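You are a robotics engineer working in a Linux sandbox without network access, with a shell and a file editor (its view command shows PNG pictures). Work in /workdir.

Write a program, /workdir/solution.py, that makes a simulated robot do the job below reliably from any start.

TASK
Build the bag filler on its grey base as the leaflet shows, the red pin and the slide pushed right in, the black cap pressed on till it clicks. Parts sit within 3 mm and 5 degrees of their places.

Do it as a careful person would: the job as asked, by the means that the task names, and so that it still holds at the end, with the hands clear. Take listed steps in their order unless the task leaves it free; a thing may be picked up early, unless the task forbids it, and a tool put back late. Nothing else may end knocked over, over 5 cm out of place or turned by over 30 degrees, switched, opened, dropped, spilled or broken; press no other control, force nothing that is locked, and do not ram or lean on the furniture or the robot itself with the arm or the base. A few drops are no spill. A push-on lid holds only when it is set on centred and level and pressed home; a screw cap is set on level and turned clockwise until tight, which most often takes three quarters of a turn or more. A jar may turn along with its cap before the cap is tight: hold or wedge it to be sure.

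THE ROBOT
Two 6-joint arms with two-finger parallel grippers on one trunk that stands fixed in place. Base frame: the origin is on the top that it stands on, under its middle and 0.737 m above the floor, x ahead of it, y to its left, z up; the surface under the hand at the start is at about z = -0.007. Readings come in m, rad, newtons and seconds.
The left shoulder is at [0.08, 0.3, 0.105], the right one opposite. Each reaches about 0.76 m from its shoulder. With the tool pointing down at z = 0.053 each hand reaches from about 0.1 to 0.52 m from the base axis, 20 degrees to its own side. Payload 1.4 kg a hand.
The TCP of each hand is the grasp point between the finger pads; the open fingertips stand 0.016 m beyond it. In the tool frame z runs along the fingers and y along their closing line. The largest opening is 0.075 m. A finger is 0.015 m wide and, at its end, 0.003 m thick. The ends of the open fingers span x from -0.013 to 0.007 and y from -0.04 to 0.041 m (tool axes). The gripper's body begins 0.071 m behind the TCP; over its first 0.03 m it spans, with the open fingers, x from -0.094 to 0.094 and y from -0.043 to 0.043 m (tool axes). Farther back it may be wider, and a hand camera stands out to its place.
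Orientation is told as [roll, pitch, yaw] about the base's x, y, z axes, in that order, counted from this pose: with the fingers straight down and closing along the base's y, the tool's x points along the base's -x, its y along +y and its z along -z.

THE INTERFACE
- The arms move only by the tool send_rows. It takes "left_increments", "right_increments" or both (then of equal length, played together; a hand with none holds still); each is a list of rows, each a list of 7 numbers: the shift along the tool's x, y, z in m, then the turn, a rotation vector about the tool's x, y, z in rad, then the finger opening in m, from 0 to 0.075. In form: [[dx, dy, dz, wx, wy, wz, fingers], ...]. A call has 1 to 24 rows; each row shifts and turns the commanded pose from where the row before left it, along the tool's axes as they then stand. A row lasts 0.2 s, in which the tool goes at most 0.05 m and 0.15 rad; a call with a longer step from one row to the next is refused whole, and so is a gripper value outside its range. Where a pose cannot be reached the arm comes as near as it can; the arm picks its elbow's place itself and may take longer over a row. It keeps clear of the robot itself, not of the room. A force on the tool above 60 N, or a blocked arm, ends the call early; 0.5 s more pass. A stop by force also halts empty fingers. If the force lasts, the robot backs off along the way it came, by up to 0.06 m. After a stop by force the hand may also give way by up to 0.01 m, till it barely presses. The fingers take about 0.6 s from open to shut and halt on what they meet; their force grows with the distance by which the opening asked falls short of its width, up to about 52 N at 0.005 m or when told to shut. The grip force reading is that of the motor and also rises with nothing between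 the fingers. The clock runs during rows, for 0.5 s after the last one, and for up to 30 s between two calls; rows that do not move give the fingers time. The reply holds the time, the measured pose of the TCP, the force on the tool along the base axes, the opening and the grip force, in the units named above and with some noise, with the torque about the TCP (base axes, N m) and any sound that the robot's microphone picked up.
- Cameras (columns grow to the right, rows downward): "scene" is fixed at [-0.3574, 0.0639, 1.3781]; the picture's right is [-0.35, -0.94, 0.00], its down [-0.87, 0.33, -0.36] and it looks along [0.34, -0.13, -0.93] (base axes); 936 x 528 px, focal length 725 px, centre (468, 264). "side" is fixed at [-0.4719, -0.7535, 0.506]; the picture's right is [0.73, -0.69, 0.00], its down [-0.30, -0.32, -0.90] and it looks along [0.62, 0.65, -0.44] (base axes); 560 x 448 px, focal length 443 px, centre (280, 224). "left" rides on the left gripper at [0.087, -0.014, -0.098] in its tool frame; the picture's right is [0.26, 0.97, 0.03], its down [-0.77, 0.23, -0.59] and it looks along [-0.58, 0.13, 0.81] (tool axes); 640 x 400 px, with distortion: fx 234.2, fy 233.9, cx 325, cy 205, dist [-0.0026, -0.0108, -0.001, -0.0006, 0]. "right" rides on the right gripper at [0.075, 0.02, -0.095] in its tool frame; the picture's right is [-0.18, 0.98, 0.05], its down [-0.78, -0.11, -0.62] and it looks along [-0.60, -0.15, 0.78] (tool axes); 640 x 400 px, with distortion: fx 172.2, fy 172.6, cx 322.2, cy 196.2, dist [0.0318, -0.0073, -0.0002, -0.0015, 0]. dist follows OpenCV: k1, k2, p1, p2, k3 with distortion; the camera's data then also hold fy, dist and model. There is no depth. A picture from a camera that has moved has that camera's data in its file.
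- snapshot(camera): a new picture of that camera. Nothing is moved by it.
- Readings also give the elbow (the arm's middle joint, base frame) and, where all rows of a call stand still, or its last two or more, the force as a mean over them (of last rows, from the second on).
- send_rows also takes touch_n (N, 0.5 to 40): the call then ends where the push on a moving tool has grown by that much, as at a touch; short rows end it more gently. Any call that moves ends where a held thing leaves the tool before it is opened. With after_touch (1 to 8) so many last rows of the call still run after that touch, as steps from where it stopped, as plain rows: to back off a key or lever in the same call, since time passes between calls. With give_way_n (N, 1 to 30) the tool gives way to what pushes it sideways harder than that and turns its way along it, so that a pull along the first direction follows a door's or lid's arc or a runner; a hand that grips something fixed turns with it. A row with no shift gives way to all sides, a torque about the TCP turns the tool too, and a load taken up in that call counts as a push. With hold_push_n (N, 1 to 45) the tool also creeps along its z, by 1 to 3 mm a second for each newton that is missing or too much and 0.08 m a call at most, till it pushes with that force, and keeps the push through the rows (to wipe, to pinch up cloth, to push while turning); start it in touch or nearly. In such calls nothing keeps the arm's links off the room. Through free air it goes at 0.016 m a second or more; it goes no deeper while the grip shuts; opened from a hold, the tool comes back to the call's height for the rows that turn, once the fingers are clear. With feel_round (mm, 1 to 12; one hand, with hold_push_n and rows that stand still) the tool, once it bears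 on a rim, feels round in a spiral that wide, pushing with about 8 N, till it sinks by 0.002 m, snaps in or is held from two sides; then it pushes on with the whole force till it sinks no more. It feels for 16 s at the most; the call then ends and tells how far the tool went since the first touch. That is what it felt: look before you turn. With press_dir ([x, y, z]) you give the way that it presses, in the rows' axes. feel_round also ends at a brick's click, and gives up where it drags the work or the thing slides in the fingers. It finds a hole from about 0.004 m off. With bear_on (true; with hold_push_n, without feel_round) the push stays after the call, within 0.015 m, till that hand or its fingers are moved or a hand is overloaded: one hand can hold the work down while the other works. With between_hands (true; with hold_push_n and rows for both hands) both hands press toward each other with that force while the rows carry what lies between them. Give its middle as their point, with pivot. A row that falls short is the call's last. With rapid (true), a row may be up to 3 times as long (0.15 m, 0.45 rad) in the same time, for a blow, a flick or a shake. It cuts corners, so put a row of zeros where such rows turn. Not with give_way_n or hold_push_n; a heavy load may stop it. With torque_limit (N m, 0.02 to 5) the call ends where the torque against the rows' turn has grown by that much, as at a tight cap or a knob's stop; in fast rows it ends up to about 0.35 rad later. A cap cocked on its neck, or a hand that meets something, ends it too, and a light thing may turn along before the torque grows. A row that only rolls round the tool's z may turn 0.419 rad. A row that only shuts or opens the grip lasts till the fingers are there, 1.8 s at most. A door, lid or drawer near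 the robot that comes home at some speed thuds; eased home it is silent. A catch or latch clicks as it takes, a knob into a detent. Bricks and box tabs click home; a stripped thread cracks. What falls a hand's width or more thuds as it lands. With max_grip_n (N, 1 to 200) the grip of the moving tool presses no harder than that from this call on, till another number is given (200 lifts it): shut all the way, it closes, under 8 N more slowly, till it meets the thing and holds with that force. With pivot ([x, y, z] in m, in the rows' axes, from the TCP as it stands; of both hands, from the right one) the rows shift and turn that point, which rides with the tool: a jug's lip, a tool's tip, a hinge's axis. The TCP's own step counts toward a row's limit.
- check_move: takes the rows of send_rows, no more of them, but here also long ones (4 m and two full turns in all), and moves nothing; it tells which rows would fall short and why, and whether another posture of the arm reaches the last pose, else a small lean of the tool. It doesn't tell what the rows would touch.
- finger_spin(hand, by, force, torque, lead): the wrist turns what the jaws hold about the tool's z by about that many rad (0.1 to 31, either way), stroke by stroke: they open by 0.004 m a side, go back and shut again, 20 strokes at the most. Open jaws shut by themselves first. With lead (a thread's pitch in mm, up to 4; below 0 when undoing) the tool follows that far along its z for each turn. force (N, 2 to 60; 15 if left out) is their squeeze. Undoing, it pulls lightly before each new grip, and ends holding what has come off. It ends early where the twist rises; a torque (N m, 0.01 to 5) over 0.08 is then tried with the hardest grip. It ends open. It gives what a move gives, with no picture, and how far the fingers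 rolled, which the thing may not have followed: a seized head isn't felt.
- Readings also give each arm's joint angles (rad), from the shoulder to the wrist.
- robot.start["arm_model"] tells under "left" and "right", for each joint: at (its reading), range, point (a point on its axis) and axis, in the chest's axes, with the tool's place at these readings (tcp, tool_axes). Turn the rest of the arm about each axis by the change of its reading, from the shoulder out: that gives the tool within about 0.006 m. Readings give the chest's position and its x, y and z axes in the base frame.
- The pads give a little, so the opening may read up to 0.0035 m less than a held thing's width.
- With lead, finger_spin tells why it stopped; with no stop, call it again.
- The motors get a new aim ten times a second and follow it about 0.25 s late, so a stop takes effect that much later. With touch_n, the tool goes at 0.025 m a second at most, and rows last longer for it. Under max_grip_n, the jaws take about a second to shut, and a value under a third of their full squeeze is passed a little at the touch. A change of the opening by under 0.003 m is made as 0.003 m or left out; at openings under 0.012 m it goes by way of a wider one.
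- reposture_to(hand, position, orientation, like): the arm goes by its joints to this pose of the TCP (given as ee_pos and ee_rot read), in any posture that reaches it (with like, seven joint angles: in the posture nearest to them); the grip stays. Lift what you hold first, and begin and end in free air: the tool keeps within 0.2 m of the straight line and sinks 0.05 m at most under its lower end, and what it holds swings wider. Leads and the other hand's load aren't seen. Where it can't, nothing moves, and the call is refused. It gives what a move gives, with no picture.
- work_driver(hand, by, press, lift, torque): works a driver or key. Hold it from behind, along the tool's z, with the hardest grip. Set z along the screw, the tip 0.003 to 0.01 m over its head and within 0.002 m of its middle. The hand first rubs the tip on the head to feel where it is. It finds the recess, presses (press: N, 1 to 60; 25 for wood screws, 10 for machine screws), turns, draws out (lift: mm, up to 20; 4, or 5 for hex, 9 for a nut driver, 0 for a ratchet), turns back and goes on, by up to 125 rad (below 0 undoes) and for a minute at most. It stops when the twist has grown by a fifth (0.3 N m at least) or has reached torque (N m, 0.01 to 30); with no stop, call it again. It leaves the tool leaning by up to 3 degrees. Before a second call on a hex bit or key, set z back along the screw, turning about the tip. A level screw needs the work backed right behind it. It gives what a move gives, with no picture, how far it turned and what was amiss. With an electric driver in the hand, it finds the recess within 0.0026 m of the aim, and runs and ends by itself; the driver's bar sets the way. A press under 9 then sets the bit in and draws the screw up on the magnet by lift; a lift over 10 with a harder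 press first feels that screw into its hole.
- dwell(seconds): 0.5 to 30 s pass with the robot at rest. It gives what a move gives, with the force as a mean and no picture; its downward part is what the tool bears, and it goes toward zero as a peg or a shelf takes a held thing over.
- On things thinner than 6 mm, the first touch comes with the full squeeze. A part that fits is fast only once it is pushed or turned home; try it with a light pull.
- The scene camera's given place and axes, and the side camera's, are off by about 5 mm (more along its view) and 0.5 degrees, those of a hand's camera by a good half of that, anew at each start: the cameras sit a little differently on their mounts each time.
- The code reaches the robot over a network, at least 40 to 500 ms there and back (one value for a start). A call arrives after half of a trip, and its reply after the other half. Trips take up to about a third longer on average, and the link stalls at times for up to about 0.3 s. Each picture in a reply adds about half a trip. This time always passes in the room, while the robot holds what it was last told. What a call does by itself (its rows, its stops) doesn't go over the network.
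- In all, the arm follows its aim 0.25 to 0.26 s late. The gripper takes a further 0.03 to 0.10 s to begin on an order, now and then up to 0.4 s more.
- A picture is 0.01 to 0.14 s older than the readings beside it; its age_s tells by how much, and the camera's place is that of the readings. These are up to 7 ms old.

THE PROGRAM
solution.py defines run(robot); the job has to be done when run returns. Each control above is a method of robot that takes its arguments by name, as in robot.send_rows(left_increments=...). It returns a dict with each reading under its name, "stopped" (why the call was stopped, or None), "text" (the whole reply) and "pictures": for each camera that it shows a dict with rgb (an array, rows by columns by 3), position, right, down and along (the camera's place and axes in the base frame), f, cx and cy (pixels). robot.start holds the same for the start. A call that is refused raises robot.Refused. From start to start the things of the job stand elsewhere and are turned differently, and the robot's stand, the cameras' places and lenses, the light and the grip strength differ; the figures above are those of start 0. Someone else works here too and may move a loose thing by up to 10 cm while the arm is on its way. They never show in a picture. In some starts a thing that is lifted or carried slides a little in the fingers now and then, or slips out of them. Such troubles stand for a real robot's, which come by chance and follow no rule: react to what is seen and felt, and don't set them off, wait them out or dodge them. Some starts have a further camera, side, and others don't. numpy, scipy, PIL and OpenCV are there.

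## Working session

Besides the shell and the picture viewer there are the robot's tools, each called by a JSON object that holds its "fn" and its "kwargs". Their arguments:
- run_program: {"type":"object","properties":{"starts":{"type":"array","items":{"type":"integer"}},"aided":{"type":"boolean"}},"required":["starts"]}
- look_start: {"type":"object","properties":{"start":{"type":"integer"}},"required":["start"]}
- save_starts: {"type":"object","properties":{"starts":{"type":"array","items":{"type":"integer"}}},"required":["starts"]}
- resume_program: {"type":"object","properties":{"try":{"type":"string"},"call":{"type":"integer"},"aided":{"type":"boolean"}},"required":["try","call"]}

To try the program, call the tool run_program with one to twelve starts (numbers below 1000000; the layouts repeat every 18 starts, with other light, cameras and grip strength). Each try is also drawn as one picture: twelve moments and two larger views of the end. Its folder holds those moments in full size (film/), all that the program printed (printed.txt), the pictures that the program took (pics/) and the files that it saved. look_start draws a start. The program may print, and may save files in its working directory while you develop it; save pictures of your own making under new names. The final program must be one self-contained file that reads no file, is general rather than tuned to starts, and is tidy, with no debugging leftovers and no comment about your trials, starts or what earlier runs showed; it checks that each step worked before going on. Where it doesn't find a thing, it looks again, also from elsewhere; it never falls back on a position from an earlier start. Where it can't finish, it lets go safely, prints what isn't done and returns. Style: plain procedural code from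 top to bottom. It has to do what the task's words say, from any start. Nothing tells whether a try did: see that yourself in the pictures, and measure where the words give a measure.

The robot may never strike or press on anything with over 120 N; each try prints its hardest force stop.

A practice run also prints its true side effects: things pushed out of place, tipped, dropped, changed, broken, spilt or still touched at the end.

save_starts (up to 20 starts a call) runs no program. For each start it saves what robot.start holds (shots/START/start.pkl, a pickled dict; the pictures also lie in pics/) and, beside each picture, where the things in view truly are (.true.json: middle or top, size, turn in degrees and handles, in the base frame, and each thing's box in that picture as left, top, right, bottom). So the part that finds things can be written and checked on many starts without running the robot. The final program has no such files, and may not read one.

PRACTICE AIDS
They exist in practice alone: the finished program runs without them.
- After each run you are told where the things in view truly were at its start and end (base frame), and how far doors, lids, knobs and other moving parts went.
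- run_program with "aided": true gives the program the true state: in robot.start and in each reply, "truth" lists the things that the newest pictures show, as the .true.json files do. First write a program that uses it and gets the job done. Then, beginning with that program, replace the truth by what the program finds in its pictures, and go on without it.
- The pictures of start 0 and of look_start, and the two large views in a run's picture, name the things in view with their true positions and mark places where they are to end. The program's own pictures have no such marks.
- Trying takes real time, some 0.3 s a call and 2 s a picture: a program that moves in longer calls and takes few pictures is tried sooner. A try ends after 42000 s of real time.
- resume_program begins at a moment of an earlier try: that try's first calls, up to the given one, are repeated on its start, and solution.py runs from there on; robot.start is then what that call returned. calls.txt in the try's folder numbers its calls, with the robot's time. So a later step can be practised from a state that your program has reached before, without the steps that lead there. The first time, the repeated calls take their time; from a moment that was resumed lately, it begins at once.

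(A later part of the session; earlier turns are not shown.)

{"fn": "run_program", "kwargs": {"starts": [1,2,4,5,24,7,8,9,11,13,15,17], "aided": true}}

```text
start 1: the program ran to its end; ended at 39 s after 33 calls; force stops 0; side effects: none; picture: runs/017_start1/film.png
truly, at the start (base frame, m): filler base middle [0.248, 0.185, 0.021], turned -81.0 degrees; spill dish middle [0.39, 0.224, 0.001], turned -98.0 degrees; filler column middle [0.325, 0.657, 0.075], turned -163.0 degrees; red locking pin middle [0.153, 0.521, 0.015], turned -85.0 degrees; filler head middle [0.255, 0.429, 0.031], turned -120.0 degrees; bag spout middle [0.041, 0.107, 0.018], turned 58.0 degrees; portion slide middle [0.275, -0.023, 0.012], turned 12.0 degrees; slide cover middle [0.381, -0.039, 0.002], turned 176.0 degrees; cracker hopper middle [0.531, -0.109, 0.033], turned 123.0 degrees; hopper lid middle [0.417, 0.073, 0.005], turned -93.0 degrees; column cap middle [0.137, 0.401, 0.006], turned 10.0 degrees; jaw cover middle [0.36, -0.311, -0.004], turned 10.0 degrees; brass terminal nut middle [0.371, -0.362, -0.002], turned -82.0 degrees; insulating bar middle [0.389, -0.219, -0.003], turned 11.0 degrees; filler leaflet middle [0.567, 0.268, 0.124], turned -80.0 degrees; black arm grip middle [0.561, -0.245, 0.0], turned -81.0 degrees
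truly, at the end (base frame, m): filler base middle [0.248, 0.185, 0.021], turned -81.0 degrees; spill dish middle [0.39, 0.224, 0.001], turned -98.0 degrees; filler column middle [0.325, 0.657, 0.075], turned -163.0 degrees; red locking pin middle [0.153, 0.521, 0.015], turned -85.0 degrees; filler head middle [0.255, 0.429, 0.031], turned -120.0 degrees; bag spout middle [0.041, 0.107, 0.018], turned 58.0 degrees; portion slide middle [0.275, -0.023, 0.012], turned 12.0 degrees; slide cover middle [0.381, -0.039, 0.002], turned 176.0 degrees; cracker hopper middle [0.531, -0.109, 0.033], turned 123.0 degrees; hopper lid middle [0.417, 0.073, 0.005], turned -93.0 degrees; filler parts board middle [0.258, 0.461, 0.006], turned -85.0 degrees; brass terminal nut middle [0.241, -0.388, -0.002], turned -134.0 degrees; jaw cover middle [0.36, -0.311, -0.004], turned 10.0 degrees; brass terminal nut middle [0.371, -0.362, -0.002], turned -82.0 degrees; insulating bar middle [0.389, -0.219, -0.003], turned 11.0 degrees; heating element middle [0.502, -0.516, 0.014], turned -82.0 degrees

start 2: the program ran to its end; ended at 37 s after 33 calls; force stops 0; side effects: none; picture: runs/017_start2/film.png
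truly, at the start (base frame, m): filler base middle [0.338, 0.083, 0.026], turned -102.0 degrees; spill dish middle [0.314, -0.229, 0.006], turned 61.0 degrees; filler column middle [0.5, 0.419, 0.088], turned 123.0 degrees; red locking pin middle [0.373, 0.423, 0.02], turned -102.0 degrees; filler head middle [0.38, 0.28, 0.03], turned 171.0 degrees; bag spout middle [0.168, -0.041, 0.023], turned -120.0 degrees; portion slide middle [0.159, -0.163, 0.017], turned -170.0 degrees; slide cover middle [0.459, -0.024, 0.007], turned -105.0 degrees; cracker hopper middle [0.461, -0.285, 0.038], turned -136.0 degrees; hopper lid middle [0.352, -0.077, 0.01], turned -124.0 degrees; column cap middle [0.201, 0.366, 0.003], turned 27.0 degrees; filler parts board middle [0.455, 0.334, 0.011], turned -102.0 degrees; insulating bar middle [0.234, -0.374, 0.002], turned -20.0 degrees; black arm grip middle [0.446, -0.493, 0.004], turned -60.0 degrees; jaw cover middle [0.221, -0.436, 0.001], turned -24.0 degrees; brass terminal nut middle [0.173, -0.485, 0.002], turned -66.0 degrees
truly, at the end (base frame, m): filler base middle [0.338, 0.083, 0.026], turned -102.0 degrees; spill dish middle [0.314, -0.229, 0.006], turned 61.0 degrees; filler column middle [0.5, 0.419, 0.088], turned 123.0 degrees; red locking pin middle [0.373, 0.423, 0.02], turned -102.0 degrees; filler head middle [0.38, 0.28, 0.03], turned 171.0 degrees; bag spout middle [0.168, -0.041, 0.023], turned -120.0 degrees; portion slide middle [0.159, -0.163, 0.017], turned -170.0 degrees; slide cover middle [0.459, -0.024, 0.007], turned -105.0 degrees; cracker hopper middle [0.461, -0.285, 0.038], turned -136.0 degrees; hopper lid middle [0.352, -0.077, 0.01], turned -124.0 degrees; column cap middle [0.201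, 0.366, 0.003], turned 27.0 degrees; filler parts board middle [0.455, 0.334, 0.011], turned -102.0 degrees; insulating bar middle [0.234, -0.374, 0.002], turned -20.0 degrees; jaw cover middle [0.221, -0.436, 0.001], turned -24.0 degrees; brass terminal nut middle [0.173, -0.485, 0.002], turned -66.0 degrees; brass terminal nut middle [0.118, -0.484, 0.002], turned -125.0 degrees

start 4: the program ran to its end; ended at 38 s after 33 calls; force stops 0; side effects: none; picture: runs/017_start4/film.png
truly, at the start (base frame, m): filler base middle [0.343, 0.332, 0.023], turned -95.0 degrees; spill dish middle [0.158, 0.262, 0.003], turned -97.0 degrees; filler column middle [0.338, 0.743, 0.077], turned -55.0 degrees; red locking pin middle [0.286, 0.655, 0.017], turned -91.0 degrees; filler head middle [0.427, 0.531, 0.033], turned 44.0 degrees; bag spout middle [0.176, 0.396, 0.02], turned -47.0 degrees; portion slide middle [0.309, 0.11, 0.014], turned 142.0 degrees; slide cover middle [0.488, 0.355, 0.004], turned 81.0 degrees; cracker hopper middle [0.488, 0.011, 0.035], turned -134.0 degrees; hopper lid middle [0.454, 0.126, 0.007], turned 113.0 degrees; column cap middle [0.083, 0.604, 0.0], turned -71.0 degrees; brass terminal nut middle [0.335, -0.242, -0.001], turned -136.0 degrees; heating element middle [0.426, -0.397, 0.015], turned -74.0 degrees; element board middle [0.426, -0.397, 0.005], turned -74.0 degrees; jaw cover middle [0.365, -0.172, -0.002], turned -8.0 degrees; brass terminal nut middle [0.241, -0.298, -0.001], turned -81.0 degrees
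truly, at the end (base frame, m): filler base middle [0.343, 0.332, 0.023], turned -95.0 degrees; spill dish middle [0.158, 0.262, 0.003], turned -97.0 degrees; filler column middle [0.338, 0.743, 0.077], turned -55.0 degrees; red locking pin middle [0.286, 0.655, 0.017], turned -91.0 degrees; filler head middle [0.427, 0.531, 0.033], turned 44.0 degrees; bag spout middle [0.176, 0.396, 0.02], turned -47.0 degrees; portion slide middle [0.309, 0.11, 0.014], turned 142.0 degrees; slide cover middle [0.488, 0.355, 0.004], turned 81.0 degrees; cracker hopper middle [0.488, 0.011, 0.035], turned -134.0 degrees; hopper lid middle [0.454, 0.126, 0.007], turned 113.0 degrees; column cap middle [0.083, 0.604, 0.0], turned -71.0 degrees; filler parts board middle [0.384, 0.583, 0.008], turned -91.0 degrees; brass terminal nut middle [0.241, -0.298, -0.001], turned -81.0 degrees; brass terminal nut middle [0.335, -0.242, -0.001], turned -136.0 degrees; jaw cover middle [0.365, -0.172, -0.002], turned -8.0 degrees; heating element middle [0.426, -0.397, 0.015], turned -74.0 degrees

start 5: the program ran to its end; ended at 31 s after 30 calls; force stops 0; side effects: none; picture: runs/017_start5/film.png
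truly, at the start (base frame, m): filler base middle [0.258, -0.026, 0.024], turned 82.0 degrees; spill dish middle [0.408, -0.134, 0.004], turned -85.0 degrees; filler column middle [0.564, 0.217, 0.078], turned 73.0 degrees; red locking pin middle [0.282, 0.289, 0.018], turned -96.0 degrees; filler head middle [0.365, 0.205, 0.034], turned -105.0 degrees; bag spout middle [0.056, -0.105, 0.021], turned 149.0 degrees; portion slide middle [0.216, -0.406, 0.015], turned -178.0 degrees; slide cover middle [0.214, -0.194, 0.005], turned 38.0 degrees; cracker hopper middle [0.429, -0.407, 0.036], turned -154.0 degrees; hopper lid middle [0.385, -0.265, 0.008], turned 29.0 degrees; column cap middle [0.115, 0.15, 0.001], turned -169.0 degrees; filler parts board middle [0.373, 0.21, 0.009], turned -96.0 degrees; insulating bar middle [0.25, -0.508, 0.0], turned -7.0 degrees; black arm grip middle [0.47, -0.55, 0.002], turned -101.0 degrees; filler leaflet middle [0.611, -0.075, 0.126], turned -96.0 degrees; jaw cover middle [0.213, -0.553, -0.001], turned -9.0 degrees
truly, at the end (base frame, m): filler base middle [0.258, -0.026, 0.024], turned 82.0 degrees; spill dish middle [0.408, -0.134, 0.004], turned -85.0 degrees; filler column middle [0.564, 0.217, 0.078], turned 73.0 degrees; red locking pin middle [0.282, 0.289, 0.018], turned -96.0 degrees; filler head middle [0.365, 0.205, 0.034], turned -105.0 degrees; bag spout middle [0.056, -0.105, 0.021], turned 149.0 degrees; portion slide middle [0.216, -0.406, 0.015], turned -178.0 degrees; slide cover middle [0.214, -0.194, 0.005], turned 38.0 degrees; cracker hopper middle [0.429, -0.407, 0.036], turned -154.0 degrees; hopper lid middle [0.385, -0.265, 0.008], turned 29.0 degrees; column cap middle [0.115, 0.15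, 0.001], turned -169.0 degrees; filler parts board middle [0.373, 0.21, 0.009], turned -96.0 degrees; filler leaflet middle [0.611, -0.075, 0.126], turned -96.0 degrees; insulating bar middle [0.25, -0.508, 0.0], turned -7.0 degrees; jaw cover middle [0.213, -0.553, -0.001], turned -9.0 degrees; brass terminal nut middle [0.276, -0.622, 0.0], turned -90.0 degrees

start 24: the program ran to its end; ended at 42 s after 33 calls; force stops 0; side effects: none; picture: runs/017_start24/film.png
truly, at the start (base frame, m): filler base middle [0.329, 0.116, 0.026], turned -88.0 degrees; spill dish middle [0.206, -0.021, 0.006], turned -177.0 degrees; filler column middle [0.376, 0.248, 0.08], turned 68.0 degrees; red locking pin middle [0.26, 0.443, 0.02], turned -88.0 degrees; filler head middle [0.498, 0.572, 0.024], turned 154.0 degrees; bag spout middle [0.161, 0.247, 0.023], turned 12.0 degrees; portion slide middle [0.372, -0.158, 0.017], turned -14.0 degrees; slide cover middle [0.46, 0.143, 0.007], turned 94.0 degrees; cracker hopper middle [0.479, -0.223, 0.038], turned -15.0 degrees; hopper lid middle [0.441, -0.035, 0.01], turned -89.0 degrees; column cap middle [0.262, 0.277, 0.011], turned 136.0 degrees; insulating bar middle [0.311, -0.329, 0.002], turned -18.0 degrees; filler parts board middle [0.361, 0.375, 0.011], turned -88.0 degrees; jaw cover middle [0.303, -0.41, 0.001], turned -2.0 degrees; black arm grip middle [0.488, -0.456, 0.004], turned -81.0 degrees; brass terminal nut middle [0.252, -0.521, 0.002], turned -124.0 degrees
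truly, at the end (base frame, m): filler base middle [0.329, 0.116, 0.026], turned -88.0 degrees; spill dish middle [0.206, -0.021, 0.006], turned -177.0 degrees; filler column middle [0.377, 0.249, 0.08], turned 67.0 degrees; red locking pin middle [0.26, 0.443, 0.02], turned -88.0 degrees; filler head middle [0.498, 0.572, 0.024], turned 154.0 degrees; bag spout middle [0.161, 0.247, 0.023], turned 12.0 degrees; portion slide middle [0.372, -0.158, 0.017], turned -14.0 degrees; slide cover middle [0.46, 0.143, 0.007], turned 94.0 degrees; cracker hopper middle [0.479, -0.223, 0.038], turned -15.0 degrees; hopper lid middle [0.441, -0.035, 0.01], turned -89.0 degrees; column cap middle [0.262, 0.277, 0.011], turned 136.0 degrees; filler parts board middle [0.361, 0.375, 0.011], turned -88.0 degrees; insulating bar middle [0.311, -0.329, 0.002], turned -18.0 degrees; jaw cover middle [0.303, -0.41, 0.001], turned -2.0 degrees; brass terminal nut middle [0.188, -0.49, 0.002], turned -90.0 degrees; filler leaflet middle [0.626, 0.114, 0.129], turned -92.0 degrees

start 7: the program ran to its end; ended at 51 s after 33 calls; force stops 0; side effects: none; picture: runs/017_start7/film.png
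truly, at the start (base frame, m): filler base middle [0.29, 0.255, 0.029], turned -93.0 degrees; spill dish middle [0.453, 0.231, 0.009], turned -81.0 degrees; filler column middle [0.415, 0.33, 0.083], turned 42.0 degrees; red locking pin middle [0.19, 0.657, 0.023], turned -101.0 degrees; filler head middle [0.365, 0.607, 0.038], turned -8.0 degrees; bag spout middle [0.161, 0.183, 0.026], turned 15.0 degrees; portion slide middle [0.183, -0.08, 0.02], turned -148.0 degrees; slide cover middle [0.12, 0.059, 0.01], turned -25.0 degrees; cracker hopper middle [0.347, -0.118, 0.041], turned -96.0 degrees; hopper lid middle [0.338, 0.086, 0.013], turned -31.0 degrees; column cap middle [0.155, 0.494, 0.014], turned -1.0 degrees; black arm grip middle [0.448, -0.224, 0.007], turned -63.0 degrees; brass terminal nut middle [0.295, -0.327, 0.005], turned -96.0 degrees; jaw cover middle [0.262, -0.267, 0.004], turned -6.0 degrees; insulating bar middle [0.275, -0.207, 0.005], turned -14.0 degrees; heating element middle [0.353, -0.472, 0.021], turned -113.0 degrees
truly, at the end (base frame, m): filler base middle [0.29, 0.255, 0.029], turned -93.0 degrees; spill dish middle [0.453, 0.231, 0.009], turned -81.0 degrees; filler column middle [0.415, 0.33, 0.083], turned 42.0 degrees; red locking pin middle [0.19, 0.657, 0.023], turned -101.0 degrees; filler head middle [0.365, 0.607, 0.038], turned -8.0 degrees; bag spout middle [0.161, 0.183, 0.026], turned 15.0 degrees; portion slide middle [0.183, -0.08, 0.02], turned -148.0 degrees; slide cover middle [0.12, 0.059, 0.01], turned -25.0 degrees; cracker hopper middle [0.347, -0.118, 0.041], turned -96.0 degrees; hopper lid middle [0.338, 0.086, 0.013], turned -31.0 degrees; column cap middle [0.155, 0.494, 0.014], turned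 -1.0 degrees; jaw cover middle [0.262, -0.267, 0.004], turned -6.0 degrees; brass terminal nut middle [0.295, -0.327, 0.005], turned -96.0 degrees; brass terminal nut middle [0.142, -0.318, 0.005], turned -77.0 degrees; filler parts board middle [0.272, 0.568, 0.014], turned -102.0 degrees; insulating bar middle [0.275, -0.207, 0.005], turned -14.0 degrees

start 8: the program ran to its end; ended at 33 s after 30 calls; force stops 0; side effects: none; picture: runs/017_start8/film.png
truly, at the start (base frame, m): filler base middle [0.274, -0.122, 0.02], turned -107.0 degrees; spill dish middle [0.423, -0.228, 0.0], turned -105.0 degrees; filler column middle [0.45, -0.041, 0.074], turned 58.0 degrees; red locking pin middle [0.318, 0.24, 0.014], turned -110.0 degrees; filler head middle [0.35, 0.144, 0.03], turned -120.0 degrees; bag spout middle [0.083, -0.097, 0.017], turned 107.0 degrees; portion slide middle [0.123, -0.485, 0.011], turned -126.0 degrees; slide cover middle [0.192, -0.343, 0.001], turned -151.0 degrees; cracker hopper middle [0.336, -0.52, 0.032], turned 55.0 degrees; hopper lid middle [0.378, -0.378, 0.004], turned 156.0 degrees; column cap middle [0.149, 0.153, -0.003], turned -60.0 degrees; filler parts board middle [0.388, 0.141, 0.005], turned -110.0 degrees; filler leaflet middle [0.601, -0.193, 0.123], turned -98.0 degrees; insulating bar middle [0.208, -0.6, -0.004], turned -9.0 degrees; black arm grip middle [0.415, -0.687, -0.001], turned -53.0 degrees; jaw cover middle [0.171, -0.664, -0.004], turned 0.0 degrees
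truly, at the end (base frame, m): filler base middle [0.246, -0.187, 0.02], turned -107.0 degrees; spill dish middle [0.423, -0.228, 0.0], turned -105.0 degrees; filler column middle [0.45, -0.041, 0.074], turned 58.0 degrees; red locking pin middle [0.318, 0.24, 0.014], turned -110.0 degrees; filler head middle [0.35, 0.144, 0.03], turned -120.0 degrees; bag spout middle [0.083, -0.097, 0.017], turned 107.0 degrees; portion slide middle [0.123, -0.485, 0.011], turned -126.0 degrees; slide cover middle [0.192, -0.343, 0.001], turned -151.0 degrees; cracker hopper middle [0.336, -0.52, 0.032], turned 55.0 degrees; hopper lid middle [0.378, -0.378, 0.004], turned 156.0 degrees; column cap middle [0.149, 0.153, -0.003], turned -60.0 degrees; filler parts board middle [0.388, 0.141, 0.005], turned -110.0 degrees; filler leaflet middle [0.601, -0.193, 0.123], turned -98.0 degrees; insulating bar middle [0.208, -0.6, -0.004], turned -9.0 degrees; jaw cover middle [0.171, -0.664, -0.004], turned 0.0 degrees

start 9: the program ran to its end; ended at 40 s after 33 calls; force stops 0; side effects: none; picture: runs/017_start9/film.png
truly, at the start (base frame, m): filler base middle [0.245, 0.31, 0.023], turned -91.0 degrees; spill dish middle [0.191, 0.123, 0.003], turned -74.0 degrees; filler column middle [0.312, 0.617, 0.085], turned -105.0 degrees; red locking pin middle [0.166, 0.627, 0.017], turned -95.0 degrees; filler head middle [0.289, 0.447, 0.033], turned 72.0 degrees; bag spout middle [0.075, 0.124, 0.02], turned 120.0 degrees; portion slide middle [0.174, 0.016, 0.014], turned -90.0 degrees; slide cover middle [0.381, 0.373, 0.004], turned -179.0 degrees; cracker hopper middle [0.405, -0.044, 0.035], turned -154.0 degrees; hopper lid middle [0.372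, 0.16, 0.007], turned 68.0 degrees; column cap middle [0.068, 0.511, 0.0], turned -91.0 degrees; black arm grip middle [0.402, -0.205, 0.001], turned -91.0 degrees; filler leaflet middle [0.537, 0.387, 0.125], turned -88.0 degrees; heating element middle [0.387, -0.423, 0.015], turned -98.0 degrees; element board middle [0.387, -0.423, 0.005], turned -98.0 degrees; brass terminal nut middle [0.268, -0.265, -0.001], turned -134.0 degrees
truly, at the end (base frame, m): filler base middle [0.245, 0.31, 0.023], turned -91.0 degrees; spill dish middle [0.191, 0.123, 0.003], turned -74.0 degrees; filler column middle [0.312, 0.617, 0.085], turned -105.0 degrees; red locking pin middle [0.166, 0.627, 0.017], turned -95.0 degrees; filler head middle [0.289, 0.447, 0.033], turned 72.0 degrees; bag spout middle [0.075, 0.124, 0.02], turned 120.0 degrees; portion slide middle [0.174, 0.016, 0.014], turned -90.0 degrees; slide cover middle [0.381, 0.373, 0.004], turned -179.0 degrees; cracker hopper middle [0.405, -0.044, 0.035], turned -154.0 degrees; hopper lid middle [0.372, 0.16, 0.007], turned 68.0 degrees; column cap middle [0.068, 0.511, 0.0], turned -91.0 degrees; filler parts board middle [0.258, 0.548, 0.008], turned -95.0 degrees; brass terminal nut middle [0.186, -0.313, -0.001], turned -45.0 degrees; brass terminal nut middle [0.268, -0.265, -0.001], turned -134.0 degrees; jaw cover middle [0.239, -0.217, -0.002], turned 10.0 degrees; insulating bar middle [0.248, -0.15, -0.001], turned -1.0 degrees

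start 11: the program ran to its end; ended at 28 s after 26 calls; force stops 0; side effects: none; picture: runs/017_start11/film.png
truly, at the start (base frame, m): filler base middle [0.291, -0.073, 0.022], turned 86.0 degrees; spill dish middle [0.445, -0.011, 0.002], turned -96.0 degrees; filler column middle [0.11, 0.182, 0.012], turned 99.0 degrees; red locking pin middle [0.236, 0.289, 0.016], turned -91.0 degrees; filler head middle [0.484, 0.419, 0.021], turned -110.0 degrees; bag spout middle [0.433, -0.311, 0.019], turned -109.0 degrees; portion slide middle [0.258, -0.374, 0.013], turned -98.0 degrees; slide cover middle [0.155, -0.203, 0.003], turned -107.0 degrees; cracker hopper middle [0.575, -0.302, 0.034], turned -92.0 degrees; hopper lid middle [0.44, -0.194, 0.006], turned -75.0 degrees; column cap middle [0.069, 0.166, -0.001], turned -155.0 degrees; filler parts board middle [0.334, 0.218, 0.007], turned -91.0 degrees; insulating bar middle [0.329, -0.51, -0.002], turned 2.0 degrees; black arm grip middle [0.539, -0.552, 0.001], turned -126.0 degrees; jaw cover middle [0.351, -0.592, -0.003], turned 13.0 degrees; filler leaflet middle [0.615, 0.023, 0.125], turned -90.0 degrees
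truly, at the end (base frame, m): filler base middle [0.291, -0.073, 0.022], turned 86.0 degrees; spill dish middle [0.445, -0.011, 0.002], turned -96.0 degrees; filler column middle [0.11, 0.182, 0.012], turned 99.0 degrees; red locking pin middle [0.236, 0.289, 0.016], turned -91.0 degrees; filler head middle [0.484, 0.419, 0.021], turned -110.0 degrees; bag spout middle [0.433, -0.311, 0.019], turned -109.0 degrees; portion slide middle [0.258, -0.374, 0.013], turned -98.0 degrees; slide cover middle [0.155, -0.203, 0.003], turned -107.0 degrees; cracker hopper middle [0.575, -0.302, 0.034], turned -92.0 degrees; hopper lid middle [0.44, -0.194, 0.006], turned -75.0 degrees; column cap middle [0.069, 0.166, -0.001], turned -155.0 degrees; insulating bar middle [0.329, -0.51, -0.002], turned 2.0 degrees; filler parts board middle [0.334, 0.218, 0.007], turned -91.0 degrees; jaw cover middle [0.351, -0.592, -0.003], turned 13.0 degrees; brass terminal nut middle [0.21, -0.622, -0.001], turned -47.0 degrees

start 13: the program ran to its end; ended at 38 s after 31 calls; force stops 0; side effects: none; picture: runs/017_start13/film.png
truly, at the start (base frame, m): filler base middle [0.335, 0.063, 0.027], turned -99.0 degrees; spill dish middle [0.175, 0.0, 0.007], turned -167.0 degrees; filler column middle [0.521, 0.19, 0.089], turned 78.0 degrees; red locking pin middle [0.316, 0.369, 0.021], turned -96.0 degrees; filler head middle [0.458, 0.502, 0.026], turned -158.0 degrees; bag spout middle [0.111, 0.087, 0.024], turned 155.0 degrees; portion slide middle [0.228, -0.16, 0.018], turned -170.0 degrees; slide cover middle [0.47, 0.022, 0.008], turned 65.0 degrees; cracker hopper middle [0.387, -0.236, 0.039], turned 92.0 degrees; hopper lid middle [0.373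, -0.097, 0.011], turned -100.0 degrees; column cap middle [0.196, 0.222, 0.004], turned -77.0 degrees; filler parts board middle [0.407, 0.289, 0.012], turned -96.0 degrees; insulating bar middle [0.277, -0.377, 0.003], turned -6.0 degrees; black arm grip middle [0.436, -0.506, 0.006], turned -115.0 degrees; jaw cover middle [0.252, -0.456, 0.003], turned -9.0 degrees; brass terminal nut middle [0.191, -0.544, 0.004], turned -57.0 degrees
truly, at the end (base frame, m): filler base middle [0.335, 0.063, 0.027], turned -99.0 degrees; spill dish middle [0.175, 0.0, 0.007], turned -167.0 degrees; filler column middle [0.521, 0.19, 0.089], turned 78.0 degrees; red locking pin middle [0.316, 0.369, 0.021], turned -96.0 degrees; filler head middle [0.458, 0.502, 0.026], turned -158.0 degrees; bag spout middle [0.111, 0.087, 0.024], turned 155.0 degrees; portion slide middle [0.228, -0.16, 0.018], turned -170.0 degrees; slide cover middle [0.47, 0.022, 0.008], turned 65.0 degrees; cracker hopper middle [0.387, -0.236, 0.039], turned 92.0 degrees; hopper lid middle [0.373, -0.097, 0.011], turned -100.0 degrees; column cap middle [0.196, 0.222, 0.004], turned -77.0 degrees; filler parts board middle [0.407, 0.289, 0.012], turned -96.0 degrees; filler leaflet middle [0.631, 0.028, 0.13], turned -99.0 degrees; insulating bar middle [0.277, -0.377, 0.003], turned -6.0 degrees; jaw cover middle [0.252, -0.456, 0.003], turned -9.0 degrees; brass terminal nut middle [0.136, -0.486, 0.004], turned -90.0 degrees

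start 15: the program ran to its end; ended at 42 s after 31 calls; force stops 0; side effects: none; picture: runs/017_start15/film.png
truly, at the start (base frame, m): filler base middle [0.304, 0.033, 0.025], turned -173.0 degrees; spill dish middle [0.46, 0.066, 0.005], turned -84.0 degrees; filler column middle [0.558, 0.34, 0.079], turned -141.0 degrees; red locking pin middle [0.165, 0.334, 0.019], turned -74.0 degrees; filler head middle [0.271, 0.296, 0.035], turned -88.0 degrees; bag spout middle [0.34, -0.089, 0.022], turned 28.0 degrees; portion slide middle [0.332, -0.286, 0.016], turned -173.0 degrees; slide cover middle [0.157, -0.129, 0.006], turned -168.0 degrees; cracker hopper middle [0.585, -0.199, 0.037], turned -168.0 degrees; hopper lid middle [0.467, -0.097, 0.009], turned -77.0 degrees; column cap middle [0.089, 0.14, 0.002], turned -2.0 degrees; insulating bar middle [0.373, -0.394, 0.001], turned 41.0 degrees; filler parts board middle [0.279, 0.293, 0.01], turned -74.0 degrees; black arm grip middle [0.556, -0.372, 0.004], turned -40.0 degrees; jaw cover middle [0.411, -0.479, 0.0], turned 12.0 degrees; brass terminal nut middle [0.453, -0.547, 0.002], turned -119.0 degrees
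truly, at the end (base frame, m): filler base middle [0.304, 0.033, 0.025], turned -173.0 degrees; spill dish middle [0.46, 0.066, 0.005], turned -84.0 degrees; filler column middle [0.558, 0.34, 0.079], turned -141.0 degrees; red locking pin middle [0.165, 0.334, 0.019], turned -74.0 degrees; filler head middle [0.271, 0.296, 0.035], turned -88.0 degrees; bag spout middle [0.34, -0.089, 0.022], turned 28.0 degrees; portion slide middle [0.332, -0.286, 0.016], turned -173.0 degrees; slide cover middle [0.157, -0.129, 0.006], turned -168.0 degrees; cracker hopper middle [0.585, -0.199, 0.037], turned -168.0 degrees; hopper lid middle [0.467, -0.097, 0.009], turned -77.0 degrees; column cap middle [0.089, 0.14, 0.002], turned -2.0 degrees; filler parts board middle [0.279, 0.293, 0.01], turned -74.0 degrees; insulating bar middle [0.373, -0.394, 0.001], turned 41.0 degrees; filler leaflet middle [0.607, 0.088, 0.128], turned -77.0 degrees; jaw cover middle [0.411, -0.479, 0.0], turned 12.0 degrees; brass terminal nut middle [0.295, -0.564, 0.002], turned -103.0 degrees

start 17: the program ran to its end; ended at 42 s after 33 calls; force stops 0; side effects: none; picture: runs/017_start17/film.png
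truly, at the start (base frame, m): filler base middle [0.32, 0.232, 0.024], turned -85.0 degrees; spill dish middle [0.13, 0.15, 0.004], turned 82.0 degrees; filler column middle [0.365, 0.39, 0.086], turned -146.0 degrees; red locking pin middle [0.256, 0.557, 0.018], turned -88.0 degrees; filler head middle [0.415, 0.596, 0.032], turned 102.0 degrees; bag spout middle [0.358, -0.031, 0.021], turned 23.0 degrees; portion slide middle [0.127, -0.011, 0.015], turned 140.0 degrees; slide cover middle [0.464, 0.232, 0.005], turned 15.0 degrees; cracker hopper middle [0.545, -0.065, 0.036], turned 164.0 degrees; hopper lid middle [0.455, 0.096, 0.008], turned -106.0 degrees; column cap middle [0.145, 0.41, 0.001], turned 69.0 degrees; jaw cover middle [0.341, -0.3, -0.001], turned 1.0 degrees; insulating bar middle [0.343, -0.214, 0.0], turned -7.0 degrees; black arm grip middle [0.511, -0.254, 0.002], turned -63.0 degrees; brass terminal nut middle [0.33, -0.407, 0.0], turned -78.0 degrees; brass terminal nut middle [0.234, -0.379, 0.0], turned -123.0 degrees
truly, at the end (base frame, m): filler base middle [0.32, 0.232, 0.024], turned -85.0 degrees; spill dish middle [0.13, 0.15, 0.004], turned 82.0 degrees; filler column middle [0.365, 0.39, 0.086], turned -146.0 degrees; red locking pin middle [0.256, 0.557, 0.018], turned -88.0 degrees; filler head middle [0.415, 0.596, 0.032], turned 102.0 degrees; bag spout middle [0.358, -0.031, 0.021], turned 23.0 degrees; portion slide middle [0.127, -0.011, 0.015], turned 140.0 degrees; slide cover middle [0.464, 0.232, 0.005], turned 15.0 degrees; cracker hopper middle [0.545, -0.065, 0.036], turned 164.0 degrees; hopper lid middle [0.455, 0.096, 0.008], turned -106.0 degrees; column cap middle [0.145, 0.41, 0.001], turned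 69.0 degrees; filler parts board middle [0.357, 0.491, 0.009], turned -88.0 degrees; brass terminal nut middle [0.234, -0.379, 0.0], turned -123.0 degrees; jaw cover middle [0.341, -0.3, -0.001], turned 1.0 degrees; insulating bar middle [0.343, -0.214, 0.0], turned -7.0 degrees; brass terminal nut middle [0.33, -0.407, 0.0], turned -78.0 degrees
```

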